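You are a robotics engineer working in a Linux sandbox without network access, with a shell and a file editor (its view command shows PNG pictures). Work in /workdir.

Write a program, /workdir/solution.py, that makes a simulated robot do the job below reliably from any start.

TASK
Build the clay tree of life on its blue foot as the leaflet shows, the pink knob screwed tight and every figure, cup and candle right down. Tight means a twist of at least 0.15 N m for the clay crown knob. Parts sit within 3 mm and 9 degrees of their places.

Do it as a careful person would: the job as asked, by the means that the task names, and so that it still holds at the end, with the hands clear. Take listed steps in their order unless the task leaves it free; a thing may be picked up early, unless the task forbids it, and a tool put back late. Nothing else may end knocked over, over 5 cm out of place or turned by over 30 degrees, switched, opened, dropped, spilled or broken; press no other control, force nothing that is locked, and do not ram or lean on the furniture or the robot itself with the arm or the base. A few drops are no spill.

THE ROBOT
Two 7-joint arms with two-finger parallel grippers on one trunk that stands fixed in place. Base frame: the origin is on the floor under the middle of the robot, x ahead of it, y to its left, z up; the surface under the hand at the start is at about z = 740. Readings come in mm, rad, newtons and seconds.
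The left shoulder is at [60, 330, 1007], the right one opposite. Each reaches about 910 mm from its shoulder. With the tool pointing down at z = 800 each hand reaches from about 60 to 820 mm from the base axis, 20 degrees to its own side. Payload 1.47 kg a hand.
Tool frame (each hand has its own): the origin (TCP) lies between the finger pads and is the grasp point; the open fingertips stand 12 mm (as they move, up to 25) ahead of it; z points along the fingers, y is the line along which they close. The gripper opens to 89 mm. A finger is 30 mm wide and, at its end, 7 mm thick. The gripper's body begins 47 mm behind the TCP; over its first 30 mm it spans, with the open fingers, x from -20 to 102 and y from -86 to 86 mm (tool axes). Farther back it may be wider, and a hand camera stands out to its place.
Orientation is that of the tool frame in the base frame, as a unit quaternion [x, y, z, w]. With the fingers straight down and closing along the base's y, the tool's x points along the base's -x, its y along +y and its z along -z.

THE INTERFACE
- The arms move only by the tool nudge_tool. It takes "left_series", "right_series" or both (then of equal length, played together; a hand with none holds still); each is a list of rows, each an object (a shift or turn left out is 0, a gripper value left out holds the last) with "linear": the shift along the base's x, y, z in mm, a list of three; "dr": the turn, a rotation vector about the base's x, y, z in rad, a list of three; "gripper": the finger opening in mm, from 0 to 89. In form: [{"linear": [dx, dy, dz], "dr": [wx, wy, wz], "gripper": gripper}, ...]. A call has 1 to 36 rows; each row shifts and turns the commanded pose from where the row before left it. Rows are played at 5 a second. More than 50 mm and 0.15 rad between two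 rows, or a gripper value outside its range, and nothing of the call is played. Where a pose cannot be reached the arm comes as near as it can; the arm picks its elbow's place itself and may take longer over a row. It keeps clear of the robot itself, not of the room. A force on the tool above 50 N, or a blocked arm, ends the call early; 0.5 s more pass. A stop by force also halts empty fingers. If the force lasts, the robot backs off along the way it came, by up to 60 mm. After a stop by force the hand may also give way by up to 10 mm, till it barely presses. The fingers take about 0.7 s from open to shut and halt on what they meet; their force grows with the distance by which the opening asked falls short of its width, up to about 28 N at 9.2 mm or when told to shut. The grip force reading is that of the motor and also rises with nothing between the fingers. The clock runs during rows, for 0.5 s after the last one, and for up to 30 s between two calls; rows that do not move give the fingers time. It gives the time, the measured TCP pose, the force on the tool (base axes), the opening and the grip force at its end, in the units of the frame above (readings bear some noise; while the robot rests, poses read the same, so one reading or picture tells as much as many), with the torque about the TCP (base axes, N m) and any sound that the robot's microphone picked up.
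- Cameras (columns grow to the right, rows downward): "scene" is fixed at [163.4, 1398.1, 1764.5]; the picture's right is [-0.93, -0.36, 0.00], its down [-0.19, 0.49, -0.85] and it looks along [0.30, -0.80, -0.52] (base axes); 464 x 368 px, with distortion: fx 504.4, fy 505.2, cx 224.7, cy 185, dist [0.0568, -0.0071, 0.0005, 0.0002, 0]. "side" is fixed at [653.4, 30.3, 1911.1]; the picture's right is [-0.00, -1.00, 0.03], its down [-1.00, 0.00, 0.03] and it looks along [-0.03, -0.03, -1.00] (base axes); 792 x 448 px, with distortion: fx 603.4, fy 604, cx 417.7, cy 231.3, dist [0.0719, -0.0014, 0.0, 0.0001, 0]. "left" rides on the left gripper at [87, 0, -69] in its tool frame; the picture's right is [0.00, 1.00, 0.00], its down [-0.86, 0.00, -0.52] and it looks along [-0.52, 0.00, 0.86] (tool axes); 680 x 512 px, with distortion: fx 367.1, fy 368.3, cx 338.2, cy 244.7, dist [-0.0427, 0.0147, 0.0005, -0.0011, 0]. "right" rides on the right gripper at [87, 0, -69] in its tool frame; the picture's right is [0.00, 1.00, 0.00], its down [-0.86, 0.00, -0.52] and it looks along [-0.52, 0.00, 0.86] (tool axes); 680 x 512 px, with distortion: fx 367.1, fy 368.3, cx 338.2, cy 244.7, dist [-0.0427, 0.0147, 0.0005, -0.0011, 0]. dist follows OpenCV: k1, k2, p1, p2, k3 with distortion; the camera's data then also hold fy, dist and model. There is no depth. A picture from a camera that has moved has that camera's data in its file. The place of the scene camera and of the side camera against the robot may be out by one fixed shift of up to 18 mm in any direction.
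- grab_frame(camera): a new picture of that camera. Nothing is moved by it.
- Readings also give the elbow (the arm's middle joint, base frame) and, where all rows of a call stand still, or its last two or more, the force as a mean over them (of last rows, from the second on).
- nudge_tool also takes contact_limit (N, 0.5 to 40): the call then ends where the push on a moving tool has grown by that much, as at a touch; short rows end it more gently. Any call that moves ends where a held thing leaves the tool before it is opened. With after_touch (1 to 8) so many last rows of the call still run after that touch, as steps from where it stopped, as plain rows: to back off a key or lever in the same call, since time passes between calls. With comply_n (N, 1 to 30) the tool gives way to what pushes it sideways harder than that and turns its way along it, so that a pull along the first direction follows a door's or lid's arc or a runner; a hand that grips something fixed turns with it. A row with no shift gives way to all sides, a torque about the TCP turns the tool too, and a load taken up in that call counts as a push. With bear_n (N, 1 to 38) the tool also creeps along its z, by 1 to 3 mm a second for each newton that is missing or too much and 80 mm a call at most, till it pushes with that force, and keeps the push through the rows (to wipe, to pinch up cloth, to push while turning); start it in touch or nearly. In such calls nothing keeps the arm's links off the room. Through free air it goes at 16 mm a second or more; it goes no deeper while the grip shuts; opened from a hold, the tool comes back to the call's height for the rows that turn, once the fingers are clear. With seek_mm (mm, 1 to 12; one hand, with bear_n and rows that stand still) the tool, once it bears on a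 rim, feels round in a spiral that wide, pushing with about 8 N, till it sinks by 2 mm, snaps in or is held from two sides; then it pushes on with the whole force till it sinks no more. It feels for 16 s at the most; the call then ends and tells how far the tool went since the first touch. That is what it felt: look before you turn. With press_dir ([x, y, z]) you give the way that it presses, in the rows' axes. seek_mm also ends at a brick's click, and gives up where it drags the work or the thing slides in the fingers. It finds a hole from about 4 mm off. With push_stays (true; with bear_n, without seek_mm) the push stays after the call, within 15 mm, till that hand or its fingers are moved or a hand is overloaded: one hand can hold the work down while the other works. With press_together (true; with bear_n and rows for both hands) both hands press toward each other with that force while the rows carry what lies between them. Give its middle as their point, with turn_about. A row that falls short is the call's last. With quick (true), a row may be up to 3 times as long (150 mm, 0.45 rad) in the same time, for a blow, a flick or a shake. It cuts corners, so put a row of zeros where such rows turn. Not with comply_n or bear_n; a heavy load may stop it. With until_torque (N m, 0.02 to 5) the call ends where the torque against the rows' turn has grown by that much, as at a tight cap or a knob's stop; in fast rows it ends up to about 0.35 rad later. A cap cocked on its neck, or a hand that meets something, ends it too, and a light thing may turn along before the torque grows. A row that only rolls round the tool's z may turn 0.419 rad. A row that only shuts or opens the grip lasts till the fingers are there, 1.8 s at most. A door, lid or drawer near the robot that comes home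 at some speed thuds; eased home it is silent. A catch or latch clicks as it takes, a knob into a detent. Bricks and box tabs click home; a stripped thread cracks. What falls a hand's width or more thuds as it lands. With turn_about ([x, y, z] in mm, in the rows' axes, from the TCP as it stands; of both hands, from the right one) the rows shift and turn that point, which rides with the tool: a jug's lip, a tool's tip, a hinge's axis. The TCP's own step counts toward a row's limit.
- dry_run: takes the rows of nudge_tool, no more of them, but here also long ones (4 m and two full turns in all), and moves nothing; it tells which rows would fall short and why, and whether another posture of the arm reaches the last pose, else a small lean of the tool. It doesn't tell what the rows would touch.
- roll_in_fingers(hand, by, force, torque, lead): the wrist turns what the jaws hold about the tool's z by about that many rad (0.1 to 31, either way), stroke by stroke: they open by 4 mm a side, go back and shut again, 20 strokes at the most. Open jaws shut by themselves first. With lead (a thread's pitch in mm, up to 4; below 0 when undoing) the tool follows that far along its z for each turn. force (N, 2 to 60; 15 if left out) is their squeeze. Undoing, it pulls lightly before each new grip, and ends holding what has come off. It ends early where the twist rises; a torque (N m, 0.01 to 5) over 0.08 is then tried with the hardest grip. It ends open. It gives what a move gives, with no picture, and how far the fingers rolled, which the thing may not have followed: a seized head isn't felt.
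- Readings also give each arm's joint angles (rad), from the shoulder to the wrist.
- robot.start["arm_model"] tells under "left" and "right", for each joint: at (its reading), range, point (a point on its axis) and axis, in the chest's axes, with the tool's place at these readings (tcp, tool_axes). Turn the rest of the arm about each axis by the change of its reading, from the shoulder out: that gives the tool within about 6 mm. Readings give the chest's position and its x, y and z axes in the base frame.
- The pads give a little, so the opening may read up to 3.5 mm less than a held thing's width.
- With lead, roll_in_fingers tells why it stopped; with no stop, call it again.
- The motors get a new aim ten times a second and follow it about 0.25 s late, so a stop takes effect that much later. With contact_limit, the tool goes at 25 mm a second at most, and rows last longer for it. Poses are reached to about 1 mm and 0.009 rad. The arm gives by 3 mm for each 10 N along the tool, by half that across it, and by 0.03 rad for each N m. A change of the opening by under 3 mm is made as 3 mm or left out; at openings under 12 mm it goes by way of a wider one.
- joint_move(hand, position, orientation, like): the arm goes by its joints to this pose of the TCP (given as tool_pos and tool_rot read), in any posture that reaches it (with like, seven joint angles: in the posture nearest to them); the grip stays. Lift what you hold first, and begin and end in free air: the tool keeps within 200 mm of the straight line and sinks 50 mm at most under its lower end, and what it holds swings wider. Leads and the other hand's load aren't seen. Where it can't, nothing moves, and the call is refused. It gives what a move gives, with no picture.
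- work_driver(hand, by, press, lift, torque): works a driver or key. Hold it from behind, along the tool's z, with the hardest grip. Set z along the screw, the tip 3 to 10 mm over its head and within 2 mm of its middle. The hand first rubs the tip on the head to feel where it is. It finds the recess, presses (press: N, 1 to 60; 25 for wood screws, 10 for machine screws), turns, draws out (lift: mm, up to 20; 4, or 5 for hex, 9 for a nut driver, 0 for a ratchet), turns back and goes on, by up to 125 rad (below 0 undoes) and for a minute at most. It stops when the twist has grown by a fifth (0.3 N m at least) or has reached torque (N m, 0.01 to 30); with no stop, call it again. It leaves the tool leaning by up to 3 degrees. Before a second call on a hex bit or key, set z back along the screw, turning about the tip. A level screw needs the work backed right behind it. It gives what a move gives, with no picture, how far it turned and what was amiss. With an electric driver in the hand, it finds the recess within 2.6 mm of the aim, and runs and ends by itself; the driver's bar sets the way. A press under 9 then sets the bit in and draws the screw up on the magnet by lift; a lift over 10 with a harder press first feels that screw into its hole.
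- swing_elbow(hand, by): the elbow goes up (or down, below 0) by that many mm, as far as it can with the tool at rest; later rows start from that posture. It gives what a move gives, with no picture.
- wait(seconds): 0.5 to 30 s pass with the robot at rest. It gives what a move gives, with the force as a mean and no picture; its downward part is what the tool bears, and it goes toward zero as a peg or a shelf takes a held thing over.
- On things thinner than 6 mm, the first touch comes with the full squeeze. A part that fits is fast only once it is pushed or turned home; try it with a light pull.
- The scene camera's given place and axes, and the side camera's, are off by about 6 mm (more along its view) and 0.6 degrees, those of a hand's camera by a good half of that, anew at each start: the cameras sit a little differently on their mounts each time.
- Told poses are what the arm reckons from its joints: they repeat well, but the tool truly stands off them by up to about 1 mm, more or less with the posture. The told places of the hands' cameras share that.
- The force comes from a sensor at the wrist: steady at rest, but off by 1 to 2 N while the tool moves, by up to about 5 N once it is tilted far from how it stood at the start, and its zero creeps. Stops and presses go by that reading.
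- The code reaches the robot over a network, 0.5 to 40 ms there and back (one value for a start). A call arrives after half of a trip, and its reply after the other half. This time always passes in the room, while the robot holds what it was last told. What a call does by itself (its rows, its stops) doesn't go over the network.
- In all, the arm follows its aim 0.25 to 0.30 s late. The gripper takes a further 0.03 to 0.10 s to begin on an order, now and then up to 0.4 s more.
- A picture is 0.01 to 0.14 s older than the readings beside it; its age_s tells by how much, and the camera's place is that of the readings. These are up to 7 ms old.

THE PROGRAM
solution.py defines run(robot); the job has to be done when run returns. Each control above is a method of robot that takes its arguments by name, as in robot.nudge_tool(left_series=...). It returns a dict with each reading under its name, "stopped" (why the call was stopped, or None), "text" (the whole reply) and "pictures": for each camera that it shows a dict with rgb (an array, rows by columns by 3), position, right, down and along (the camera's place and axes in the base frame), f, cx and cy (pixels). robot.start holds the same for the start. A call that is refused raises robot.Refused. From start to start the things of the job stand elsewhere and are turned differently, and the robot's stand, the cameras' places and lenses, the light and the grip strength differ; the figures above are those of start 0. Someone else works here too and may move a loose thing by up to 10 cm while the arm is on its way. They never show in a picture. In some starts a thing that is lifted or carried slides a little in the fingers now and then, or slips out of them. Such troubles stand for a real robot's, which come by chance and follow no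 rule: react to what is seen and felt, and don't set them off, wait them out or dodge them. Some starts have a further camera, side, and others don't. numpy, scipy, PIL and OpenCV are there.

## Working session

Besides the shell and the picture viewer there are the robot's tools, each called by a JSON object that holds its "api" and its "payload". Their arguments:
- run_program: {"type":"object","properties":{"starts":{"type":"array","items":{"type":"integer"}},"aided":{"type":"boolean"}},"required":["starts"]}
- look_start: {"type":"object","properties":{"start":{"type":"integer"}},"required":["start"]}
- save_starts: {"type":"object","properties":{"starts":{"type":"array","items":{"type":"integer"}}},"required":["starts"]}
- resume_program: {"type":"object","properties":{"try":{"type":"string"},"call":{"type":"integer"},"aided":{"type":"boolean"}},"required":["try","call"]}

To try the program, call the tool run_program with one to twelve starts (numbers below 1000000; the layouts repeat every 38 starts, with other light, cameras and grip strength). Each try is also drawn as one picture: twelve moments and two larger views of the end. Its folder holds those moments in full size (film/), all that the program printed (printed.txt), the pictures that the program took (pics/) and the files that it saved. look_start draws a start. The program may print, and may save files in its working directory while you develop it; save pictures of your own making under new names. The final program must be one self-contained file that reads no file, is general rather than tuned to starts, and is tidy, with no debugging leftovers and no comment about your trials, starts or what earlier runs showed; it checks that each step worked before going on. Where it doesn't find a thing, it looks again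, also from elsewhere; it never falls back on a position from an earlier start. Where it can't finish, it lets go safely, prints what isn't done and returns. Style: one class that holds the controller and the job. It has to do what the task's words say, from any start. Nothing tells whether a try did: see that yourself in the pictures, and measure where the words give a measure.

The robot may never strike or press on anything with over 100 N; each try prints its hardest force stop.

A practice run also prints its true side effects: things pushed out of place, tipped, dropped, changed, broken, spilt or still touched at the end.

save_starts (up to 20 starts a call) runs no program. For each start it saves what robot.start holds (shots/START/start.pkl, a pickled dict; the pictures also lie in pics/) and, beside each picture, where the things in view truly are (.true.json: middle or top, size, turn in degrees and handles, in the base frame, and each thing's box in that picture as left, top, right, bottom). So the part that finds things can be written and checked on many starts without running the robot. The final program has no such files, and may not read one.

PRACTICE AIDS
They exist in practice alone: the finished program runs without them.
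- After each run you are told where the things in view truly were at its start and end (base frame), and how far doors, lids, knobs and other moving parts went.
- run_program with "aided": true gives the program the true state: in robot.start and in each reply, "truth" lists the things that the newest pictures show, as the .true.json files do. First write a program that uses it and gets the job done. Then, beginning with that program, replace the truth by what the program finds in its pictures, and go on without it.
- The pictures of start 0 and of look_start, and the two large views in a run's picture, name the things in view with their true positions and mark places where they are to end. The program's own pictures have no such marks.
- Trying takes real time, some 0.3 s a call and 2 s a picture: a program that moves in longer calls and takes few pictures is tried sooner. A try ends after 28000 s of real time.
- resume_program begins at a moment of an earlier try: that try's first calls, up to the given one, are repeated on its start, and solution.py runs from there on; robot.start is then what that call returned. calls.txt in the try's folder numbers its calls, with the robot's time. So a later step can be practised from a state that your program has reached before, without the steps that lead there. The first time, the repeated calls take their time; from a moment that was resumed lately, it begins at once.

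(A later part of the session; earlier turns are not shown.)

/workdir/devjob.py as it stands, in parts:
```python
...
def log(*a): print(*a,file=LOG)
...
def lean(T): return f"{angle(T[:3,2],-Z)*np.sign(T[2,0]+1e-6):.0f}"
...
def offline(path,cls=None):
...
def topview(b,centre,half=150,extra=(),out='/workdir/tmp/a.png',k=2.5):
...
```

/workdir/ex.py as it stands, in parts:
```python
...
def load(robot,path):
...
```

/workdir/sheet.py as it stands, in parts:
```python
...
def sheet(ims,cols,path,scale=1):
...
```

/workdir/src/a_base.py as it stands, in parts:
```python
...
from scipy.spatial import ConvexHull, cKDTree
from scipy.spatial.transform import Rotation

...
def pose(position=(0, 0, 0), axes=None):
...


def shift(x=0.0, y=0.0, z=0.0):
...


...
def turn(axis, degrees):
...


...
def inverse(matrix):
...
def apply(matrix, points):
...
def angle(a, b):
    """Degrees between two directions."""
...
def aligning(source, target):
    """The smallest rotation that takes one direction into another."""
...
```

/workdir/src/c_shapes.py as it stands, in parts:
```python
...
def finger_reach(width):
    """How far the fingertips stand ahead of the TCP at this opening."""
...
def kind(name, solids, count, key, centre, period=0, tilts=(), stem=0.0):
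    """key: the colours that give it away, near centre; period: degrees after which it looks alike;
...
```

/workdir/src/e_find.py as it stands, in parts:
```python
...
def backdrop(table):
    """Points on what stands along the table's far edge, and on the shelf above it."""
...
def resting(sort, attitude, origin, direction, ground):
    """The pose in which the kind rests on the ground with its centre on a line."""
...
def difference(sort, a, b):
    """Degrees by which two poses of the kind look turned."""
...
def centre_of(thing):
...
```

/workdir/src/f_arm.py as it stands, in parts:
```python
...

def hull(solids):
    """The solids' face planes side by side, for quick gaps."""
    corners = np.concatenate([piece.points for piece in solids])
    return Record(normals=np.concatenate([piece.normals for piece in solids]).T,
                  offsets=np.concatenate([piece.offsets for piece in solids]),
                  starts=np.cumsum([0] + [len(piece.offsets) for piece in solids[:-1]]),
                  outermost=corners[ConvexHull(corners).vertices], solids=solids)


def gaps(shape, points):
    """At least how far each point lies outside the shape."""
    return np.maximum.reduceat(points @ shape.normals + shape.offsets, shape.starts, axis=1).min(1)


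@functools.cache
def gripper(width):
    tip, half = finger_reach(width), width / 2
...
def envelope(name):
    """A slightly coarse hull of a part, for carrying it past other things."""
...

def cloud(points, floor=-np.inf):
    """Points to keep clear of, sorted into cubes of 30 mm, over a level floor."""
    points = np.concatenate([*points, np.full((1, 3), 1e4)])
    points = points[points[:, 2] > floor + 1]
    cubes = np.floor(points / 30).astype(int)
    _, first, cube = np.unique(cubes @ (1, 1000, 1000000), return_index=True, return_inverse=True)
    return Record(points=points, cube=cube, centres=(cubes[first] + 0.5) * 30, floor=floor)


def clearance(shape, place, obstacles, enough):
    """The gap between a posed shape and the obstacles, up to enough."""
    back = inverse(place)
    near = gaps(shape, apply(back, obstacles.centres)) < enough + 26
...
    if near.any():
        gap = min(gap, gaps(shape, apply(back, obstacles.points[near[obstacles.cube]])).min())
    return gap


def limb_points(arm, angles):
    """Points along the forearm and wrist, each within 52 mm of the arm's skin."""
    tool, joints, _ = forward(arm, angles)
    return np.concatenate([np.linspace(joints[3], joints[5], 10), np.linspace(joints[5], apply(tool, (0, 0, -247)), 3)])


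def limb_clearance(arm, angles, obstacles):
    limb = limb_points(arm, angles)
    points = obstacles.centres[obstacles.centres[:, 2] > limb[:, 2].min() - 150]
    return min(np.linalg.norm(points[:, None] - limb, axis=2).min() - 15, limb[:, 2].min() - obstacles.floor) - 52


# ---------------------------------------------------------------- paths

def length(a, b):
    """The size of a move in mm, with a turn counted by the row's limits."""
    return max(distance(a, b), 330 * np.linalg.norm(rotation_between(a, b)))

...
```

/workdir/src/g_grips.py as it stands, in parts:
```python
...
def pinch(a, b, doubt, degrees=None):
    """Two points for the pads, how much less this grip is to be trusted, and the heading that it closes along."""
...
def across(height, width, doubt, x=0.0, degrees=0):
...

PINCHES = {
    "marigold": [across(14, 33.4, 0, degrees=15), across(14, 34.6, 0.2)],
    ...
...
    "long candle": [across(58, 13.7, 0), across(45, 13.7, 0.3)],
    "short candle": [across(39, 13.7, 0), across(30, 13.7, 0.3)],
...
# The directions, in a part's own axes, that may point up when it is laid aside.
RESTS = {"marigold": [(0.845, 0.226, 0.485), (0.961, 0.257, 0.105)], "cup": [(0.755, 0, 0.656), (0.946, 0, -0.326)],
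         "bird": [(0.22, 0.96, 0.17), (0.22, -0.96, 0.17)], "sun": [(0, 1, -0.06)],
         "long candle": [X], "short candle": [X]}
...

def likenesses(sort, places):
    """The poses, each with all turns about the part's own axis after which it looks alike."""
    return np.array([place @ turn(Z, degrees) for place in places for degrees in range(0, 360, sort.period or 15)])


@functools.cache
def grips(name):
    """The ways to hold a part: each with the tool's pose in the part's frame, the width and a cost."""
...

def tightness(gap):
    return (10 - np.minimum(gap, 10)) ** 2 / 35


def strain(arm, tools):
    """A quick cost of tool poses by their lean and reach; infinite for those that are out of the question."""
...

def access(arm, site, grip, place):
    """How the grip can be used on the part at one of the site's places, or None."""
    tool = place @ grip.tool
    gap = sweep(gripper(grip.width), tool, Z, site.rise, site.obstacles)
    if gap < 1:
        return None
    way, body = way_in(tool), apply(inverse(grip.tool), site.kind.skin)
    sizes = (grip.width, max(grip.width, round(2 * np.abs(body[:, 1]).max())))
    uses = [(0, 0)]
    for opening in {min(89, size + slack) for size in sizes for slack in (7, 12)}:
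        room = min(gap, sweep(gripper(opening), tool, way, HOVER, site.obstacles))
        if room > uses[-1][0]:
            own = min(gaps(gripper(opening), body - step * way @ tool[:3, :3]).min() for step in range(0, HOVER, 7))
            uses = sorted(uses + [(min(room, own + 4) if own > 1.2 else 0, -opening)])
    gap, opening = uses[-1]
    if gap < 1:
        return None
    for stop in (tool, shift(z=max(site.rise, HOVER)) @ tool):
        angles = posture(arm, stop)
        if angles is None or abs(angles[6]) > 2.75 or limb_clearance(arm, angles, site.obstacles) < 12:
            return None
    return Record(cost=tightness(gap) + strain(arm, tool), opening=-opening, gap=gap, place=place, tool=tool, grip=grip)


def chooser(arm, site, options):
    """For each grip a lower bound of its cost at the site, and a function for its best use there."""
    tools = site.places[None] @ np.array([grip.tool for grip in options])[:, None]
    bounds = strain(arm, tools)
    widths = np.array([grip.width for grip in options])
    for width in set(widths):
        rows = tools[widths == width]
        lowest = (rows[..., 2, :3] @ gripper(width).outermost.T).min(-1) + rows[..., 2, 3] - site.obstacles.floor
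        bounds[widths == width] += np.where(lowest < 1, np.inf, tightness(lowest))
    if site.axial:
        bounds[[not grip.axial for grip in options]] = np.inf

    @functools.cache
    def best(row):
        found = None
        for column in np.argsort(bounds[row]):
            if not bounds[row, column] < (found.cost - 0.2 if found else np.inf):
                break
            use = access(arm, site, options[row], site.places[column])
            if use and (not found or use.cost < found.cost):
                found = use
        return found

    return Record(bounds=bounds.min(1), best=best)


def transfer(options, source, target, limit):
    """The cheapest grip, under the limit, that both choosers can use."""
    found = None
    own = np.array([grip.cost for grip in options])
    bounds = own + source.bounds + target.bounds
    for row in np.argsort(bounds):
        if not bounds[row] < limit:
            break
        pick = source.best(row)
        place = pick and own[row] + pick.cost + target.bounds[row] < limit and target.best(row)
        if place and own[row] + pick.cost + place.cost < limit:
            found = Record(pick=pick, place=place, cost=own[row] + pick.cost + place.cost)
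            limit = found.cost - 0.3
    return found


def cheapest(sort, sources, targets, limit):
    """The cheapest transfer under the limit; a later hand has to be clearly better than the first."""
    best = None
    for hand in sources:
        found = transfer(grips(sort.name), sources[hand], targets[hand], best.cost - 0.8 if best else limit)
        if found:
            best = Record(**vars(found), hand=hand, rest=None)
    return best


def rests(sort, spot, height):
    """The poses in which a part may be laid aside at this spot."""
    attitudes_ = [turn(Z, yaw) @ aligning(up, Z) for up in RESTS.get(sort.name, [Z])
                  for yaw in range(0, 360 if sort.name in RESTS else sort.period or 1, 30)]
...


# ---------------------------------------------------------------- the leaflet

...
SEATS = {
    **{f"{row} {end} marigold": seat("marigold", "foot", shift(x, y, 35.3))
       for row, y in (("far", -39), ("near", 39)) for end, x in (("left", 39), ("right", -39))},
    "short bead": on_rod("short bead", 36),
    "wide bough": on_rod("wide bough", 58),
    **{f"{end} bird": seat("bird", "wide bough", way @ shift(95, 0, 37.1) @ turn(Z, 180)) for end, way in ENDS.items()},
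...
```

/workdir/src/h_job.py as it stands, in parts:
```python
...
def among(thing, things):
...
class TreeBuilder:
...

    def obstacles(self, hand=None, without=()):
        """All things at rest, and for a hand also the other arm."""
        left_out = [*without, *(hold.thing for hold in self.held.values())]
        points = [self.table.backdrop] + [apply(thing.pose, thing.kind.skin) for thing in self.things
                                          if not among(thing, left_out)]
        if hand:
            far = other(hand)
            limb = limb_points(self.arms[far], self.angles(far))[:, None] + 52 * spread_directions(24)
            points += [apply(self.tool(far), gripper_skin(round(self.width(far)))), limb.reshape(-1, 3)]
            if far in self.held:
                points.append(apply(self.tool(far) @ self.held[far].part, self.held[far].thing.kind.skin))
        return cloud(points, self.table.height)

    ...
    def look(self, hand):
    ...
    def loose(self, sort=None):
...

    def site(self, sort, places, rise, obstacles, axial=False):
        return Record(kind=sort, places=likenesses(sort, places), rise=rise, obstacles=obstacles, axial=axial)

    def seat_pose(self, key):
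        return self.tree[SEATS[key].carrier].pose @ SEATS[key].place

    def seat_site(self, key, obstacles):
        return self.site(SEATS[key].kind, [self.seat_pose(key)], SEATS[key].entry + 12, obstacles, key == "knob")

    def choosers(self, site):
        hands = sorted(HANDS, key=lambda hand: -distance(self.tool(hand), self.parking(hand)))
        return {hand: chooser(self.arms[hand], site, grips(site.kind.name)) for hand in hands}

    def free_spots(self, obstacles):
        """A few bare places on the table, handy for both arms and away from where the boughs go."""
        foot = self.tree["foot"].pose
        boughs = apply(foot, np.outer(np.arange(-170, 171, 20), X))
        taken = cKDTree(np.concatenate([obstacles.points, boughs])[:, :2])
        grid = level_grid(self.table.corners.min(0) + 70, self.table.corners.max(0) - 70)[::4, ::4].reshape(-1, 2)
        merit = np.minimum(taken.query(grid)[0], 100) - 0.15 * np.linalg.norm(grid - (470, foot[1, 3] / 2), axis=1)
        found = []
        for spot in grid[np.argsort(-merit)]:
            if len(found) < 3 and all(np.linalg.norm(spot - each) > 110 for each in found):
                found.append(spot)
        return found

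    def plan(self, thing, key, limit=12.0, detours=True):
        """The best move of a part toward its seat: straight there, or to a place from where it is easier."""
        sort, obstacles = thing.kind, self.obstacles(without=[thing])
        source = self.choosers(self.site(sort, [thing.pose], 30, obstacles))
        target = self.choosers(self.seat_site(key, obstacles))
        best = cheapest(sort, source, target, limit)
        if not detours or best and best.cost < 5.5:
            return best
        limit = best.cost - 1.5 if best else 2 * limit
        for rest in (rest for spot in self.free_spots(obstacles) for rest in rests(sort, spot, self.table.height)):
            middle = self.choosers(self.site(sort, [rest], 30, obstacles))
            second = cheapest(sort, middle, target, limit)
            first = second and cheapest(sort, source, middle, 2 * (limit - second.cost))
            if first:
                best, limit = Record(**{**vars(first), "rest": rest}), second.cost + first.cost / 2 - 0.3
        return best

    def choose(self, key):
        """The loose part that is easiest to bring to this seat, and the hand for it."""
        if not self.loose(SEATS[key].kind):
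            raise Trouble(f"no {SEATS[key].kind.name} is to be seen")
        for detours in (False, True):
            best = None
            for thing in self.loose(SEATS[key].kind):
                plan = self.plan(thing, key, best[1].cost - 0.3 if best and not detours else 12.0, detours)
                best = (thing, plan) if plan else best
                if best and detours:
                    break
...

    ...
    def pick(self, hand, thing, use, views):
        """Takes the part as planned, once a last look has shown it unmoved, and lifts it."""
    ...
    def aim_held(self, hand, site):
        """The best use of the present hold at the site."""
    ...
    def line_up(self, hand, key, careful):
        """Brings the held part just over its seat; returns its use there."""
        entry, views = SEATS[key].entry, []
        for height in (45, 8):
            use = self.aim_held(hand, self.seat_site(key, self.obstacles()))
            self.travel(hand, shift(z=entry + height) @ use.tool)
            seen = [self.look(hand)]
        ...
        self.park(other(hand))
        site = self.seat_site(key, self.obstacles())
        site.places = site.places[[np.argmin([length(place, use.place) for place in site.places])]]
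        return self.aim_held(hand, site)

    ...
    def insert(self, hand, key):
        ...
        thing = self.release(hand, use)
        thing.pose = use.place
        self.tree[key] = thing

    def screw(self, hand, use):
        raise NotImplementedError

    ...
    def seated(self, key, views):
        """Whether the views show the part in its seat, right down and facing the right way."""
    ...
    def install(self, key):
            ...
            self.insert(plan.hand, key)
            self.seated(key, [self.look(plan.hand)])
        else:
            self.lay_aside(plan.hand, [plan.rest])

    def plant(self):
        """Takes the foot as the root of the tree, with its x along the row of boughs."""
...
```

```bash
cd /workdir && python - <<'E'
s=open('src/g_grips.py').read()
s=s.replace("    bounds = strain(arm, tools)\n","    bounds = strain(arm, tools) + site.penalties\n")
s=s.replace('''def access(arm, site, grip, place):
    """How the grip can be used on the part at one of the site's places, or None."""
    tool = place @ grip.tool
''','''def access(arm, site, grip, column):
    """How the grip can be used on the part at one of the site's places, or None."""
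    tool = site.places[column] @ grip.tool
''')
s=s.replace("    return Record(cost=tightness(gap) + strain(arm, tool), opening=-opening, gap=gap, place=place, tool=tool, grip=grip)",
"""    return Record(cost=tightness(gap) + strain(arm, tool) + site.penalties[column], opening=-opening, gap=gap,
                  place=site.places[column], tool=tool, grip=grip)""")
s=s.replace("access(arm, site, options[row], site.places[column])","access(arm, site, options[row], column)")
s=s.replace('''def likenesses(sort, places):
    """The poses, each with all turns about the part's own axis after which it looks alike."""
    return np.array([place @ turn(Z, degrees) for place in places for degrees in range(0, 360, sort.period or 15)])
''','''def site_of(sort, places, rise, obstacles, any_way=False, axial=False):
    """Where a part is taken or set down: the poses with their turns about its own axis, and the room round them.

    Turns that change the part's look count only with any_way, and at a penalty."""
    turns = [degrees for degrees in range(0, 360, 15) if any_way or degrees % (sort.period or 15) == 0]
    return Record(kind=sort, rise=rise, obstacles=obstacles, axial=axial,
                  places=np.array([place @ turn(Z, degrees) for place in places for degrees in turns]),
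                  penalties=np.tile([2.5 * (degrees % (sort.period or 15) > 0) for degrees in turns], len(places)))
''')
open('src/g_grips.py','w').write(s)
s=open('src/h_job.py').read()
a=s.index('    def site(self'); b=s.index('    def seat_pose')
s=s[:a]+s[b:]
s=s.replace('''    def seat_site(self, key, obstacles):
        return self.site(SEATS[key].kind, [self.seat_pose(key)], SEATS[key].entry + 12, obstacles, key == "knob")
''','''    def seat_site(self, key, thing, obstacles):
        """A figure that lies on its side may first be stood in its socket facing any way."""
        any_way = thing.kind.name in ("bird", "sun") and thing.pose[2, 2] < 0.9
        return site_of(thing.kind, [self.seat_pose(key)], SEATS[key].entry + 12, obstacles, any_way, key == "knob")
''')
s=s.replace("self.site(","site_of(").replace("self.seat_site(key, obstacles)","self.seat_site(key, thing, obstacles)")
s=s.replace('''        entry, views = SEATS[key].entry, []
        for height in (45, 8):
            use = self.aim_held(hand, self.seat_site(key, self.obstacles()))
''','''        entry, thing, views = SEATS[key].entry, self.held[hand].thing, []
        for height in (45, 8):
            use = self.aim_held(hand, self.seat_site(key, thing, self.obstacles()))
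''')
s=s.replace('''        site = self.seat_site(key, self.obstacles())
        site.places = site.places[[np.argmin([length(place, use.place) for place in site.places])]]
''','''        site = self.seat_site(key, thing, self.obstacles())
        site.penalties = np.array([0 if length(place, use.place) < 40 else np.inf for place in site.places])
''')
s=s.replace('''        thing.pose = use.place
        self.tree[key] = thing
''','''        thing.pose = use.place
        if difference(thing.kind, use.place, self.seat_pose(key)) < 5:
            thing.pose = self.seat_pose(key)
            self.tree[key] = thing
''')
s=s.replace('''            self.seated(key, [self.look(plan.hand)])
''','''            if key in self.tree:
                self.seated(key, [self.look(plan.hand)])
''')
open('src/h_job.py','w').write(s)
E
cat > t14.py <<'E'
from devjob import *
b=offline('runs/014_start0/state366.pkl')
t=b.loose(KINDS['bird'])[0]; t0=time.time(); b.plan(t,'right bird'); print(time.time()-t0)
t=b.loose(KINDS['sun'])[0]; t0=time.time(); b.plan(t,'sun'); print(time.time()-t0)
E
OMP_NUM_THREADS=1 python t14.py
```

```text
 plan left w40 pick -21/2 o52 place 60/10 c7.9 
8.225466012954712
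2.4723665714263916
```

```bash
cd /workdir && python - <<'E'
s=open('src/g_grips.py').read()
a=s.index('PINCHES = {'); b=s.index('    "long candle": [across(58')
s=s[:a]+'''def sun_rim(degrees, y, doubt):
    return pinch(*apply(shift(0, y, 33) @ turn(Y, degrees), [(-28.4, 0, 0), (28.4, 0, 0)]), doubt)


BY_PEG = across(-7.5, 6.8, 1.5, degrees=90)
PINCHES = {
    "marigold": [across(14, 33.4, 0, degrees=15), across(14, 34.6, 0.2), across(-7.5, 6.8, 1.5, degrees=15)],
    "cup": [across(16.5, 24.8, 0), across(6.2, 35.6, 1.5), BY_PEG],
    "bird": [across(16.7, 21, 0), *(across(-7.5, 6.8, 1.5, degrees=90 + 14 * side) for side in (-1, 1)),
             *(pinch((-19.6, 3.1 * side, 27.5), (20.6, 0, 29.2), 1, -14 * side) for side in (-1, 1))],
    "sun": [across(33, 11, 0), BY_PEG,
            *(sun_rim(degrees, y, 0.5 + abs(degrees) / 30) for degrees in (-60, -30, 0, 30, 60) for y in (-2.5, 2.5))],
'''+s[b:]
open('src/g_grips.py','w').write(s)
s=open('src/h_job.py').read()
s=s.replace('''    def obstacles(self, hand=None, without=()):
        """All things at rest, and for a hand also the other arm."""
        left_out = [*without, *(hold.thing for hold in self.held.values())]
        points = [self.table.backdrop] + [apply(thing.pose, thing.kind.skin) for thing in self.things
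                                          if not among(thing, left_out)]
''','''    def obstacles(self, hand=None, without=(), coming=()):
        """All things at rest, the parts coming into these seats, and for a hand also the other arm."""
        left_out = [*without, *(hold.thing for hold in self.held.values())]
        points = [apply(thing.pose, thing.kind.skin) for thing in self.things if not among(thing, left_out)]
        points += [self.table.backdrop, *(apply(self.seat_pose(key), SEATS[key].kind.skin) for key in coming)]
''')
s=s.replace('''        return self.tree[SEATS[key].carrier].pose @ SEATS[key].place
''','''        carrier = SEATS[key].carrier
        return (self.tree[carrier].pose if carrier in self.tree else self.seat_pose(carrier)) @ SEATS[key].place
''')
a=s.index('        sort, obstacles = thing.kind, self.obstacles(without=[thing])'); b=s.index('    def choose(self')
s=s[:a]+'''        sort, earlier = thing.kind, list(SEATS)[:list(SEATS).index(key)]
        now = self.obstacles(without=[thing])
        then = self.obstacles(without=[thing], coming=[each for each in earlier if each not in self.tree])
        target = self.choosers(self.seat_site(key, thing, then))
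        best = cheapest(sort, self.choosers(site_of(sort, [thing.pose], 30, then)), target, limit)
        if not detours or best and best.cost < 6:
            return best
        source, limit = self.choosers(site_of(sort, [thing.pose], 30, now)), best.cost - 1.5 if best else 2 * limit
        for rest in (rest for spot in self.free_spots(then) for rest in rests(sort, spot, self.table.height)):
            middle = self.choosers(site_of(sort, [rest], 30, then))
            second = cheapest(sort, middle, target, limit)
            first = second and cheapest(sort, source, middle, 2 * (limit - second.cost))
            if first:
                best, limit = Record(**{**vars(first), "rest": rest}), second.cost + first.cost / 2 - 0.3
        return best

'''+s[b:]
s=s.replace('''        foot = self.tree["foot"].pose
        boughs = apply(foot, np.outer(np.arange(-170, 171, 20), X))
        taken = cKDTree(np.concatenate([obstacles.points, boughs])[:, :2])
''','''        foot = self.tree["foot"].pose
        taken = cKDTree(np.concatenate([obstacles.points, apply(foot, np.outer(np.arange(-170, 171, 20), X))])[:, :2])
''')
open('src/h_job.py','w').write(s)
E
cat > t15.py <<'E'
# kinematic rehearsal of the whole plan on surveyed layouts
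from devjob import *
import devjob
for S in map(int,sys.argv[1:]):
    b=offline('runs/013_start0/state42.pkl'); b.tree={}
    b.things=[Record(kind=KINDS[n],pose=P) for n,P in pickle.load(open(f'tmp/det{S}.pkl','rb'))]; b.plant(); f=b.tree['foot'].pose
    b.table.corners=np.float32([[f[0,3]+x,f[1,3]+y] for x,y in((-254,-644),(462,-644),(462,644),(-254,644))]); b.table.backdrop=backdrop(b.table)
    devjob.log=lambda *a:None; out=[]
    def note(key,t,p,t0):
        if not p or p.cost>4.8 or p.rest is not None or time.time()-t0>12: out.append(f"{key}[t{angle(t.pose[:3,2],Z):.0f}] "+(f"{p.hand[0]} w{p.pick.grip.width} {lean(p.pick.tool)}/{p.pick.gap:.0f} {lean(p.place.tool)}/{p.place.gap:.0f} c{p.cost:.1f}"+('' if p.rest is None else ' REST') if p else 'NONE')+f" {time.time()-t0:.0f}s")
    for key in SEATS:
        if key=='wide bough':
            for t in b.loose():
                x,y=apply(inverse(f),centre_of(t))[:2]; keys=[k for k in SEATS if SEATS[k].kind is t.kind]
                if keys and keys[-1]!=key and abs(x)<230 and abs(y)<100:
                    t0=time.time(); p=b.plan(t,keys[-1])
                    if not p or p.rest is not None: note('CLEAR '+t.kind.name,t,p,t0); t.pose=p.rest if p else t.pose
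        for k in range(4):
            t0=time.time(); t,h=b.choose(key); p=b.plan(t,key); note(key,t,p,t0)
            if p and p.rest is not None: t.pose=p.rest; continue
            if p and difference(t.kind,p.place.place,b.seat_pose(key))>5: t.pose=p.place.place; out.append('TURN'); continue
            break
        t.pose=b.seat_pose(key); b.tree[key]=t
    print(S,' | '.join(out),flush=True)
E
export OMP_NUM_THREADS=1; (timeout 570 python t15.py 0 2 8 20 21 28 > tmp/o1 2>&1 &) ; timeout 570 python t15.py 9 12 14 30 31 35 > tmp/o2 2>&1; sleep 5; cat tmp/o1 tmp/o2
```

```text
0 far right marigold[t0] r w33 40/10 40/8 c1.5 34s | short bead[t0] l w41 40/4 40/4 c4.4 19s | CLEAR sun[t93] r w7 3/3 3/4 c5.5 REST 18s | left bird[t80] l w40 50/4 -30/10 c7.1 9s | TURN | right bird[t81] l w40 -1/3 80/9 c5.7 2s | tall bead[t0] r w41 -20/8 -20/5 c1.1 37s | sun[t93] r w57 -43/4 50/7 c5.3 0s
2 short bead[t0] l w41 40/4 40/4 c4.4 28s | left bird[t84] l w40 4/1 -80/10 c10.5 12s | TURN | right bird[t80] NONE 32s | tall bead[t0] l w41 30/7 30/7 c1.5 38s | sun[t94] l w57 -4/1 -3/3 c7.7 REST 24s | sun[t93] r w57 -43/4 50/7 c5.1 1s | lower right candle[t0] r w14 0/10 0/10 c0.0 40s
8 short bead[t0] l w41 -40/4 -40/4 c4.6 28s | left bird[t91] l w40 51/2 -40/10 c8.4 12s | TURN | right bird[t84] NONE 25s | tall bead[t0] l w41 -20/8 -20/5 c1.2 39s | knob[t0] r w35 0/5 -0/5 c5.8 2s | sun[t93] l w7 -3/4 -3/4 c5.4 REST 14s | sun[t93] r w57 -43/4 50/7 c5.1 1s
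9 far right marigold[t0] l w33 -30/9 -30/6 c2.0 27s | near right marigold[t180] NONE 35s | short bead[t0] l w41 -40/5 -40/5 c4.1 17s | left bird[t81] l w40 9/4 10/7 c5.4 REST 33s | left bird[t80] l w40 50/6 -30/10 c6.0 17s | TURN | right bird[t81] l w40 29/3 30/7 c5.0 REST 56s | tall bead[t0] l w41 -20/8 -20/5 c1.2 35s | knob[t0] r w22 0/10 0/10 c0.5 REST 1s | upper left cup[t0] l w25 40/7 40/9 c2.5 17s | upper right cup[t0] r w25 -10/1 -10/9 c4.7 37s | sun[t93] l w57 -23/3 70/5 c6.8 6s
```

```bash
cd /workdir && python - <<'E'
s=open('src/f_arm.py').read()
a=s.index('def hull(solids)'); b=s.index('@functools.cache\ndef gripper(width)')
s=s[:a]+'''def hull(solids):
    """The solids' face planes side by side, for quick gaps."""
    most = max(len(piece.offsets) for piece in solids)
    planes = np.array([np.resize(np.column_stack([piece.normals, piece.offsets]), (most, 4)) for piece in solids])
    corners = np.concatenate([piece.points for piece in solids])
    return Record(planes=np.float32(planes), outermost=corners[ConvexHull(corners).vertices], solids=solids,
                  middle=(corners.min(0) + corners.max(0)) / 2, half=np.ptp(corners, axis=0) / 2)


def gaps(shape, points):
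    """At least how far each point lies outside the shape."""
    heights = shape.planes[..., :3].reshape(-1, 3) @ np.float32(points).T + shape.planes[..., 3].reshape(-1, 1)
    return heights.reshape(*shape.planes.shape[:2], -1).max(1).min(0)


'''+s[b:]
a=s.index('def cloud('); b=s.index('def limb_points')
s=s[:a]+'''def cloud(points, floor=-np.inf):
    """Points to keep clear of, sorted into small cubes, over a level floor."""
    points = np.concatenate([*points, np.full((1, 3), 1e4)])
    points = points[points[:, 2] > floor + 1]
    cube = np.unique(np.floor(points / 14).astype(int) @ (1, 1000, 1000000), return_inverse=True)[1]
    counts, points = np.bincount(cube), points[np.argsort(cube)]
    starts = np.cumsum(counts) - counts
    low, high = np.minimum.reduceat(points, starts), np.maximum.reduceat(points, starts)
    return Record(points=points, starts=starts, counts=counts, centres=(low + high) / 2,
                  radii=np.linalg.norm(high - low, axis=1) / 2, floor=floor)


def cropped(obstacles, middle, radius):
    near = np.linalg.norm(obstacles.centres - middle, axis=1) < radius
    return Record(**{**vars(obstacles), **{name: getattr(obstacles, name)[near]
                                           for name in ("starts", "counts", "centres", "radii")}})


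def clearance(shape, place, obstacles, enough):
    """The gap between a posed shape and the obstacles, up to enough."""
    back = inverse(place)
    gap = min(enough, (shape.outermost @ place[2, :3]).min() + place[2, 3] - obstacles.floor)
    centres = apply(back, obstacles.centres)
    near = np.flatnonzero((np.abs(centres - shape.middle) < shape.half + gap + 12).all(1))
    if len(near):
        rough = gaps(shape, centres[near])
        gap = min(gap, (rough + obstacles.radii[near]).min())
        near = near[rough - obstacles.radii[near] < gap]
    if len(near):
        counts = obstacles.counts[near]
        members = np.repeat(obstacles.starts[near] - np.cumsum(counts) + counts, counts) + np.arange(counts.sum())
        gap = min(gap, gaps(shape, apply(back, obstacles.points[members])).min())
    return gap


'''+s[b:]
a=s.index('    points = obstacles.centres[obstacles.centres[:, 2]'); b=s.index('# ---------------------------------------------------------------- paths')
s=s[:a]+'''    points = obstacles.centres[obstacles.centres[:, 2] > limb[:, 2].min() - 110]
    return min(cdist(points, limb).min() - 10, limb[:, 2].min() - obstacles.floor) - 52


'''+s[b:]
open('src/f_arm.py','w').write(s)
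s=open('src/a_base.py').read()
s=s.replace("from scipy.spatial.transform","from scipy.spatial.distance import cdist\nfrom scipy.spatial.transform")
open('src/a_base.py','w').write(s)
s=open('src/g_grips.py').read()
s=s.replace("obstacles=obstacles, axial=axial,","obstacles=obstacles, axial=axial,\n                  nearby=cropped(obstacles, places[0][:3, 3], 290),")
s=s.replace("site.rise, site.obstacles)","site.rise, site.nearby)").replace("HOVER, site.obstacles)","HOVER, site.nearby)")
open('src/g_grips.py','w').write(s)
E
export OMP_NUM_THREADS=1; timeout 500 python -m cProfile -s cumtime t15.py 2 | cut -c1-420 | head -32 | cut -c1-420 | grep -v '^$' | awk 'NR==1{print;next}{print substr($0,1,110)}'
```

```text
2 left bird[t84] l w40 4/1 -80/10 c10.5 6s | TURN | right bird[t80] NONE 12s | sun[t94] l w57 -4/1 -3/3 c7.7 REST 10s | sun[t93] r w57 -43/4 50/7 c5.1 0s
         36470125 function calls (36455446 primitive calls) in 71.018 seconds
   Ordered by: cumulative time
   ncalls  tottime  percall  cumtime  percall filename:lineno(function)
    389/1    0.004    0.000   71.019   71.019 {built-in method builtins.exec}
        1    0.001    0.001   71.019   71.019 t15.py:1(<module>)
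       64    0.003    0.000   69.310    1.083 devjob.py:40(plan)
       64    0.015    0.000   69.305    1.083 h_job.py:333(plan)
      640    0.007    0.000   56.428    0.088 g_grips.py:173(cheapest)
     1280    0.279    0.000   56.420    0.044 g_grips.py:157(transfer)
     9523    0.106    0.000   55.969    0.006 g_grips.py:143(best)
    26174    0.435    0.000   55.808    0.002 g_grips.py:106(access)
       22    0.000    0.000   35.708    1.623 devjob.py:34(choose)
       22    0.000    0.000   35.706    1.623 h_job.py:351(choose)
   182907    5.169    0.000   22.209    0.000 f_arm.py:128(clearance)
    14241    0.366    0.000   21.661    0.002 f_arm.py:48(posture)
    44348    0.686    0.000   19.607    0.000 g_grips.py:96(sweep)
    14241    1.840    0.000   17.586    0.001 f_arm.py:33(solve)
   334655   10.253    0.000   16.457    0.000 f_arm.py:73(gaps)
      421    0.006    0.000   12.263    0.029 h_job.py:317(choosers)
   110014    5.948    0.000   11.317    0.000 f_arm.py:22(forward)
  1731279   10.760    0.000   10.760    0.000 {method 'reduce' of 'numpy.ufunc' objects}
   797352    0.207    0.000    8.462    0.000 {built-in method builtins.min}
    77544    0.654    0.000    8.255    0.000 g_grips.py:118(<genexpr>)
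       11    0.405    0.037    6.656    0.605 g_grips.py:56(grips)
      842    1.807    0.002    5.553    0.007 g_grips.py:131(chooser)
   935677    5.536    0.000    5.536    0.000 {Rodrigues}
   485851    0.220    0.000    5.269    0.000 {method 'max' of 'numpy.ndarray' objects}
   853365    0.458    0.000    5.207    0.000 a_base.py:29(spin)
   486724    0.135    0.000    5.051    0.000 _methods.py:41(_amax)
```

```bash
cd /workdir && cat > t14.py <<'E'
from devjob import *
ims=[]
for S in (2,8,9,12,14,20,21,28,30,31,35):
    b=offline('runs/013_start0/state42.pkl'); b.things=[Record(kind=KINDS[n],pose=P) for n,P in pickle.load(open(f'tmp/det{S}.pkl','rb'))]
    for t in b.things:
        if t.kind.name in('bird','sun') or t.kind.name=='marigold' and t.pose[2,2]<-.5:
            ob=b.obstacles(without=[t]); d=cKDTree(ob.points).query(apply(t.pose,t.kind.skin))[0].min()
            if d<8: ims.append(lab(topview(b,centre_of(t),60,out=None,k=1.5),f'{S} {t.kind.name}'))
sheet(ims,8,'tmp/a.png')
E
OMP_NUM_THREADS=1 python t14.py
```

```text
(no output)
```

View /workdir/tmp/a.png

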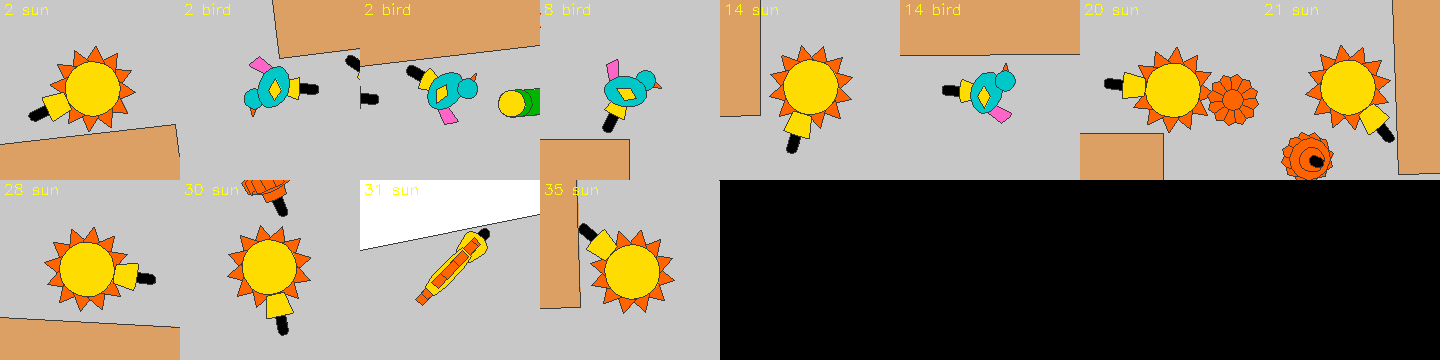

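```bash
cd /workdir && python - <<'E'
s=open('src/g_grips.py').read()
a=s.index('def sun_rim'); b=s.index('    "long candle": [across(58')
s=s[:a]+'''PINCHES = {
    "marigold": [across(14, 33.4, 0, degrees=15), across(14, 34.6, 0.2)],
    "cup": [across(16.5, 24.8, 0), across(6.2, 35.6, 1.5)],
    "bird": [across(16.7, 21, 0),
             *(pinch((-19.6, 3.1 * side, 27.5), (20.6, 0, 29.2), 1, -14 * side) for side in (-1, 1))],
    "sun": [across(33, 11, 0), *(pinch((-28.4, y, 33), (28.4, y, 33), 0.5) for y in (-2.5, 2.5))],
'''+s[b:]
s=s.replace('''def tightness(gap):''','''def squeeze(points, reach):
    """Where flat pads meet these points, given from the fingertips: the two spots, and how steep the part is there."""
    inside = [points[(np.abs(points[:, 0]) < 15 + more) & (points[:, 2] < more - 1)] for more in (0, 3)]
    if len(inside[0]) < 8 or inside[0][:, 2].min() < -reach:
        return None
    spots_, slope = [], 0
    for side in (-1, 1):
        most, beyond = ((side * each[:, 1]).max() for each in inside)
        spots_.append(inside[0][side * inside[0][:, 1] > most - 0.5].mean(0))
        slope = max(slope, (beyond - most) / 3)
    return np.array(spots_), slope


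def makeshift_grips(sort, place):
    """Further ways to hold a part just as it lies, found from its shape."""
    body, found = cloud([sort.skin]), []
    points, middle = apply(place, sort.skin), apply(place, sort.centre)
    for azimuth, tilt in itertools.product(range(0, 360, 12), (-30, -15, 0, 15, 30, 50)):
        frame = turn(Z, azimuth) @ turn(Y, -tilt) @ DOWN
        corner = 16 * abs(frame[2, 0]) + max(points[:, 2].min() + 1.5, points[:, 2].max() - 24)
        for aside in np.arange(-sort.size - 10, sort.size + 10, 4):
            tip = shift(*middle[:2], corner) @ turn(Z, azimuth) @ shift(aside) @ turn(Y, -tilt) @ DOWN
            touch = squeeze(apply(inverse(tip), points), 60)
            if touch is None:
                continue
            (a, b), slope = touch
            width, askew = round(b[1] - a[1]), angle(b - a, Y)
            tool = inverse(place) @ tip @ shift(0, (a[1] + b[1]) / 2, -finger_reach(min(width, 89)))
            lever = abs(apply(inverse(tip), middle)[0] - (a[0] + b[0]) / 2)
            if 5 < width < 75 and askew < 25 and slope < 0.35 and clearance(gripper(width + 3), tool, body, 2) > 1:
                found.append(Record(tool=tool, width=width, axial=False,
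                                    cost=2 + askew / 10 + 4 * slope + lever / 20 + np.abs([a[0], b[0]]).max() / 15))
    return found


def tightness(gap):''')
s=s.replace("def cheapest(sort, sources, targets, limit):","def cheapest(sources, targets, limit):")
s=s.replace("transfer(grips(sort.name), sources[hand],","transfer(sources[hand],")
s=s.replace("def transfer(options, source, target, limit):","def transfer(source, target, limit):")
s=s.replace("    own = np.array([grip.cost for grip in options])\n","    own = source.doubts\n")
s=s.replace("return Record(bounds=bounds.min(1), best=best)","return Record(bounds=bounds.min(1), best=best, doubts=np.array([grip.cost for grip in options]))")
s=s.replace('''    tools = site.places[None] @''','''    if not options:
        return Record(bounds=np.zeros(0), doubts=np.zeros(0))
    tools = site.places[None] @''')
open('src/g_grips.py','w').write(s)
s=open('src/h_job.py').read()
s=s.replace('''    def choosers(self, site):''','''    def choosers(self, site, options):''').replace("site, grips(site.kind.name)) for hand in hands}","site, options) for hand in hands}")
a=s.index('        target = self.choosers(self.seat_site(key, thing, then))'); b=s.index('    def choose(self')
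s=s[:a]+'''        usual = grips(sort.name)
        target = self.choosers(self.seat_site(key, thing, then), usual)
        best = cheapest(self.choosers(site_of(sort, [thing.pose], 30, then), usual), target, limit)
        if not detours or best and best.cost < 6:
            return best
        start, extra = site_of(sort, [thing.pose], 30, now), makeshift_grips(sort, thing.pose)
        sources = self.choosers(start, usual), self.choosers(only_first(start), extra)
        limit = best.cost - 1.5 if best else 2 * limit
        for rest in (rest for spot in self.free_spots(then) for rest in rests(thing, spot, self.table.height)):
            site = site_of(sort, [rest], 30, then)
            middle = self.choosers(site, usual)
            second = cheapest(middle, target, limit)
            for source, stop in zip(sources, (middle, self.choosers(only_first(site), extra))) if second else ():
                first = cheapest(source, stop, 2 * (limit - second.cost))
                if first:
                    best, limit = Record(**{**vars(first), "rest": rest}), second.cost + first.cost / 2 - 0.3
        return best

'''+s[b:]
open('src/h_job.py','w').write(s)
s=open('src/g_grips.py').read()
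a=s.index('def rests('); b=s.index('# ---------------------------------------------------------------- the leaflet')
s=s[:a]+'''def rests(thing, spot, height):
    """The poses in which a part may be laid aside at this spot."""
    sort = thing.kind
    attitudes_ = [turn(Z, yaw) @ aligning(up, Z) for up in RESTS.get(sort.name, [Z])
                  for yaw in range(0, 360 if sort.name in RESTS else sort.period or 1, 30)]
    return [resting(sort, attitude, np.r_[spot, 0], Z, height + 2 * (sort.name == "bird")) for attitude in attitudes_]


'''+s[b:]
s=s.replace('''@functools.cache
def grips(name)''','''def only_first(site):
    return Record(**{**vars(site), "places": site.places[:1], "penalties": site.penalties[:1]})


@functools.cache
def grips(name)''')
s=s.replace('''"sun": [(0, 1, -0.06)]''','''"sun": [(0, 1, -0.06), (0, -1, -0.06)]''')
open('src/g_grips.py','w').write(s)
s=open('src/h_job.py').read()
s=s.replace("self.choosers(only_first(site), extra)","self.choosers(site, extra)")
open('src/h_job.py','w').write(s)
E
export OMP_NUM_THREADS=1; (timeout 570 python t15.py 0 2 8 20 21 28 > tmp/o1 2>&1 &) ; timeout 570 python t15.py 9 12 14 30 31 35 > tmp/o2 2>&1; sleep 5; cat tmp/o1 tmp/o2 | sed 's/short bead[^|]*| //'
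```

```text
0 CLEAR sun[t93] r w74 15/3 15/2 c6.2 REST 5s | left bird[t80] l w40 50/4 -30/10 c7.1 4s | TURN | right bird[t81] l w40 -1/3 80/9 c5.7 1s | sun[t93] l w57 -43/4 50/7 c5.1 0s
2 left bird[t84] l w49 15/3 -12/7 c5.3 REST 5s | right bird[t80] l w37 -30/2 -30/5 c8.0 REST 11s | sun[t94] l w74 15/3 15/2 c6.2 REST 10s | sun[t93] r w57 -43/4 50/7 c5.1 0s
8 left bird[t91] l w40 51/2 -40/10 c8.4 5s | TURN | right bird[t84] l w40 15/3 -13/7 c5.8 REST 10s | right bird[t80] l w40 50/6 -30/10 c6.0 5s | TURN | knob[t0] r w35 0/5 -0/5 c5.8 1s | sun[t93] l w57 17/5 17/5 c4.3 REST 8s | sun[t93] r w57 -43/4 50/7 c5.1 0s
20 CLEAR sun[t94] l w55 -15/2 -14/3 c6.5 REST 6s | left bird[t80] l w40 40/1 -40/10 c7.8 4s | TURN | right bird[t79] l w40 2/3 80/9 c5.7 0s | sun[t93] l w57 -43/4 50/7 c5.1 0s
21 near right marigold[t161] l w33 63/2 -16/5 c7.3 REST 8s | left bird[t80] l w40 50/4 -30/10 c7.1 4s | TURN | right bird[t79] l w40 49/4 -30/7 c5.5 0s | sun[t94] l w55 15/3 15/3 c6.0 REST 8s | sun[t93] r w57 -43/4 50/7 c5.1 0s
28 far right marigold[t0] r w33 0/10 0/8 c0.2 12s | CLEAR cup[t108] r w25 -9/4 51/10 c3.5 REST 4s | CLEAR bird[t94] r w40 -6/3 -20/7 c4.8 REST 7s | left bird[t80] r w40 60/4 -20/8 c5.8 0s | right bird[t95] r w40 55/2 -40/5 c8.0 7s | sun[t93] l w74 15/3 16/2 c6.0 REST 9s | sun[t93] l w57 43/4 -50/7 c5.2 0s
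9 near right marigold[t180] NONE 10s | left bird[t81] l w40 19/5 20/7 c5.2 REST 11s | left bird[t80] l w40 40/6 -40/10 c6.4 5s | TURN | right bird[t81] l w40 29/3 30/7 c5.0 REST 17s | knob[t0] r w22 0/10 0/10 c0.5 REST 2s | sun[t93] l w57 -23/3 70/5 c6.8 2s
12 far right marigold[t0] r w33 30/8 30/8 c1.1 18s | near right marigold[t161] NONE 10s | left bird[t94] l w40 64/3 -30/8 c6.4 4s | right bird[t80] r w40 1/2 -80/10 c7.1 7s | sun[t93] l w57 43/4 -50/7 c5.3 0s
14 far right marigold[t0] r w33 10/10 10/8 c0.4 12s | CLEAR sun[t94] l w74 15/2 14/3 c5.9 REST 4s | left bird[t95] l w40 45/1 -50/10 c9.8 6s | TURN | right bird[t80] l w49 30/1 30/5 c7.1 REST 14s | upper right cup[t180] r w36 60/8 -11/6 c4.4 REST 8s | sun[t93] r w57 -33/4 60/6 c5.5 0s
30 far right marigold[t0] r w33 40/10 40/8 c1.6 13s | near right marigold[t82] l w33 19/3 29/6 c5.3 REST 8s | left bird[t81] l w48 15/3 14/5 c5.9 REST 11s | left bird[t80] r w40 50/6 -30/10 c6.0 5s | TURN | right bird[t83] l w40 37/5 40/8 c5.3 REST 11s | sun[t93] l w57 17/6 17/5 c4.1 REST 8s | sun[t93] r w57 -43/4 50/7 c5.1 0s
31 near right marigold[t161] l w33 51/6 -26/1 c6.4 REST 10s | left bird[t81] l w40 51/4 -30/7 c6.2 6s | right bird[t80] l w40 10/2 -70/5 c6.6 8s | tall bead[t0] l w41 -20/8 -20/5 c1.2 14s
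35 CLEAR sun[t94] r w57 -6/4 -7/5 c4.8 REST 6s | CLEAR long candle[t0] r w14 -40/10 50/1 c5.4 REST 13s | left bird[t81] l w40 51/4 -30/7 c6.2 5s | right bird[t80] l w40 -1/2 80/9 c6.0 8s | sun[t93] r w57 -43/4 50/7 c5.3 0s | lower right candle[t90] r w14 50/1 -40/10 c5.4 0s
```

```bash
cd /workdir && cat >> devjob.py <<'E'
def layout(S):
    b=offline('runs/013_start0/state42.pkl'); b.tree={}
    b.things=[Record(kind=KINDS[n],pose=P) for n,P in pickle.load(open(f'tmp/det{S}.pkl','rb'))]; b.plant(); f=b.tree['foot'].pose
    b.table.corners=np.float32([[f[0,3]+x,f[1,3]+y] for x,y in((-254,-644),(462,-644),(462,644),(-254,644))]); b.table.backdrop=backdrop(b.table); return b
E
cat > t14.py <<'E'
from devjob import *
ims=[]
for S in (35,9,12):
    b=layout(S); ghost=[(SEATS[k].kind.solids,b.seat_pose(k)) for k in SEATS]
    ims.append(topview(b,b.tree['foot'].pose[:3,3]+(0,{35:-100,9:150,12:150}[S],0),240,ghost,out=None,k=1))
    if S==35: continue
    t=[t for t in b.loose(KINDS['marigold']) if t.pose[2,2]<-.5][0]; ob=b.obstacles(without=[t]); G=grips('marigold')
    def leans(site):
        c=b.choosers(site,G); d={}
        for h in HANDS:
            for r in np.flatnonzero(np.isfinite(c[h].bounds)):
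                k=round(angle(G[r].tool[:3,2],-Z)*np.sign(G[r].tool[2,0]))
                if k not in d and c[h].best(r): d[k]=lean(c[h].best(r).tool)
        return dict(sorted(d.items()))
    print(S,'src',leans(site_of(t.kind,[t.pose],30,ob))); sp=b.free_spots(ob); print(sp)
    for r in rests(t,sp[0],740)[12::4]: print(' rest',leans(site_of(t.kind,[r],30,ob)))
sheet(ims,3,'tmp/a.png')
# all layouts: how near do rack things come to the bough line (truth)
import json
for S in range(38):
    T=json.load(open(glob.glob(f'shots/{S}/pics/*scene*.true.json')[0])); 
    if S==0: print(str(T)[:300])
E
OMP_NUM_THREADS=1 python t14.py
```

```text
9 src {-150: '30', -140: '40', -130: '50', 140: '-40', 150: '-30'}
[array([819.1, -12.1]), array([563.1, -44.1]), array([ 851.1, -124.1])]
 rest {-60: '24', -50: '34', -40: '44', -30: '54', -20: '64', 40: '-46'}
 rest {130: '48', 140: '56', 150: '66'}
 rest {-130: '-48', -120: '-39', -110: '-30', 110: '30', 120: '39', 130: '48'}
12 src {-150: '49', -140: '56', -130: '37', -120: '47', 120: '-47', 130: '-37', 140: '-24', 150: '-15'}
[array([ 416.3, -240.5]), array([ 784.3, -112.5]), array([496.3,  31.5])]
 rest {-130: '-48', -120: '-39', -110: '-26', -100: '-16', -90: '-6', -80: '4', -70: '14', -60: '24', -50: '34', -40: '44', -30: '54', -20: '64', 40: '-44', 50: '-34', 60: '-24', 70: '-14', 80: '-4', 90: '6', 100: '16', 110: '26', 120: '39', 130: '48'}
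 rest {-130: '-46', -120: '-36', -110: '-26', -100: '-22', -90: '-16', -80: '4', -70: '14', -60: '24', -50: '34', -40: '44', -30: '55', -20: '65', 40: '-44', 50: '-34', 60: '-24', 70: '-14', 80: '-4', 90: '6', 100: '16', 110: '26', 120: '36', 130: '46', 140: '56', 150: '66'}
 rest {-130: '-46', -120: '-36', -110: '-30', -100: '-22', -90: '-6', -80: '4', -70: '14', -60: '24', -50: '34', -40: '44', -30: '54', 50: '-34', 60: '-24', 70: '-14', 80: '-4', 90: '6', 100: '22', 110: '30', 120: '36', 130: '46', 140: '58', 150: '67'}
{'time_s': 0.0, 'things': [{'name': 'short trunk bead', 'centre': [469.0, -371.0, 751.0], 'size': [42.0, 40.0, 22.0], 'yaw': 129.0, 'tilt': 0, 'foot_top_z': [740.0, 762.0], 'box': [301, 168, 311, 178]}, {'name': 'wide clay bough', 'centre': [458.0, -130.0, 765.0], 'size': [315.0, 44.0, 50.0], 'yaw':
```

View /workdir/tmp/a.png

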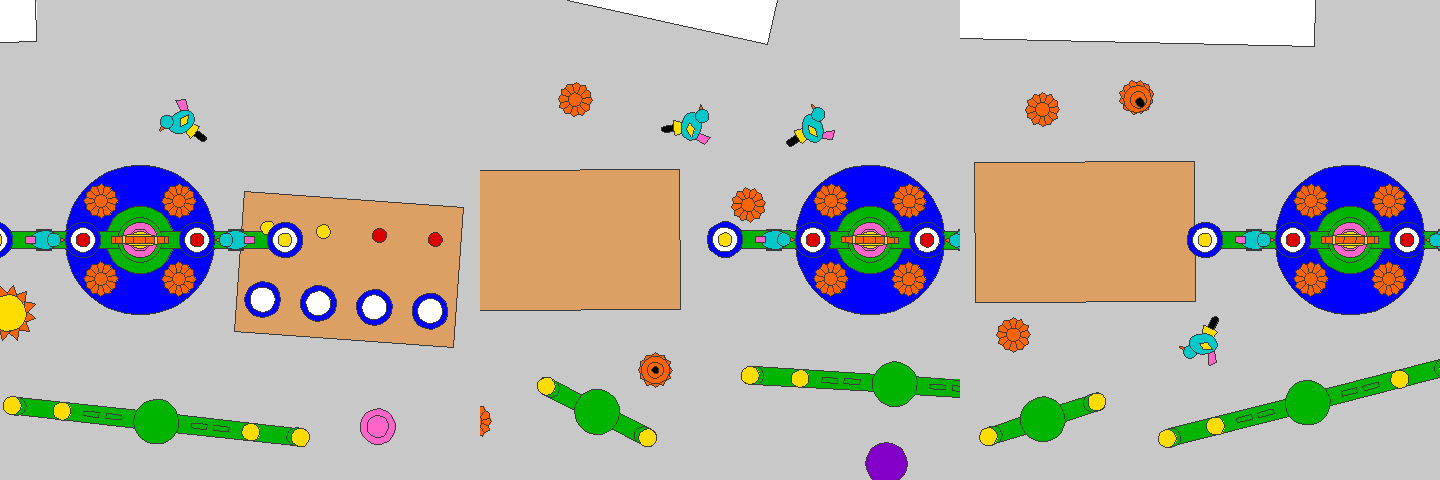

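```bash
cd /workdir
python - <<'E'
s=open('src/g_grips.py').read()
s=s.replace('''across(14, 34.6, 0.2)],''','''across(14, 34.6, 0.2), across(10, 32, 0.8, degrees=15)],''')
s=s.replace('''RESTS = {"marigold": [(0.845, 0.226, 0.485), (0.961, 0.257, 0.105)],''','''RESTS = {"marigold": [(0.845, 0.226, 0.485), (0.961, 0.257, 0.105), (0.94, 0.25, -0.22)],
        ''').replace(''' "sun": [(0, 1, -0.06), (0, -1, -0.06)],
         "long candle": [X], "short candle": [X]}''',''' "sun": [(0, 1, -0.06), (0, -1, -0.06)]}''')
open('src/g_grips.py','w').write(s)
s=open('src/h_job.py').read()
s=s.replace("np.minimum(taken.query(grid)[0], 100) - 0.15 *","np.minimum(taken.query(grid)[0], 75) - 0.12 *")
s=s.replace("if len(found) < 3 and all(np.linalg.norm(spot - each) > 110","if len(found) < 3 and all(np.linalg.norm(spot - each) > 90")
s=s.replace('''        best = cheapest(self.choosers(site_of(sort, [thing.pose], 30, then), usual), target, limit)
''','''        best = cheapest(self.choosers(site_of(sort, [thing.pose], 30, then), usual), target, limit)
        if clearance(envelope(sort.name), thing.pose, then, 6) < min(6, clearance(envelope(sort.name), thing.pose, now, 6)):
            best = None
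''')
open('src/h_job.py','w').write(s)
E
export OMP_NUM_THREADS=1; (timeout 570 python t15.py 35 21 > tmp/o1 2>&1 &) ; timeout 570 python t15.py 9 12 > tmp/o2 2>&1; sleep 15; cat tmp/o1 tmp/o2 | sed 's/short bead[^|]*| //'
```

```text
35 CLEAR sun[t94] l w57 6/4 7/5 c4.6 REST 7s | CLEAR long candle[t0] r w14 -0/10 0/10 c0.0 REST 8s | left bird[t81] l w40 51/4 -30/7 c6.2 5s | right bird[t80] l w40 -1/2 80/9 c6.0 7s | sun[t93] r w57 53/4 -40/8 c5.1 1s
21 near right marigold[t161] l w28 -15/8 45/8 c3.9 REST 15s | left bird[t80] l w40 50/4 -30/10 c7.1 4s | TURN | right bird[t79] l w40 49/4 -30/7 c5.5 1s | sun[t94] l w55 15/3 15/3 c6.0 REST 8s | sun[t93] r w57 -43/4 50/7 c5.1 0s
9 near right marigold[t180] r w33 50/5 -27/1 c6.0 REST 19s | left bird[t81] l w40 9/4 10/7 c5.3 REST 12s | left bird[t80] l w40 50/6 -30/10 c6.0 7s | TURN | right bird[t81] l w40 29/3 30/7 c5.0 REST 20s | knob[t0] r w22 0/10 0/10 c0.5 REST 2s | sun[t93] l w57 -23/3 70/5 c6.8 3s
12 far right marigold[t0] r w33 30/8 30/8 c1.1 18s | near right marigold[t161] l w32 60/3 -7/10 c5.7 REST 15s | left bird[t94] l w40 64/3 -30/8 c6.4 3s | right bird[t80] r w40 1/2 -80/10 c7.1 8s | sun[t93] l w57 43/4 -50/7 c5.3 0s
```

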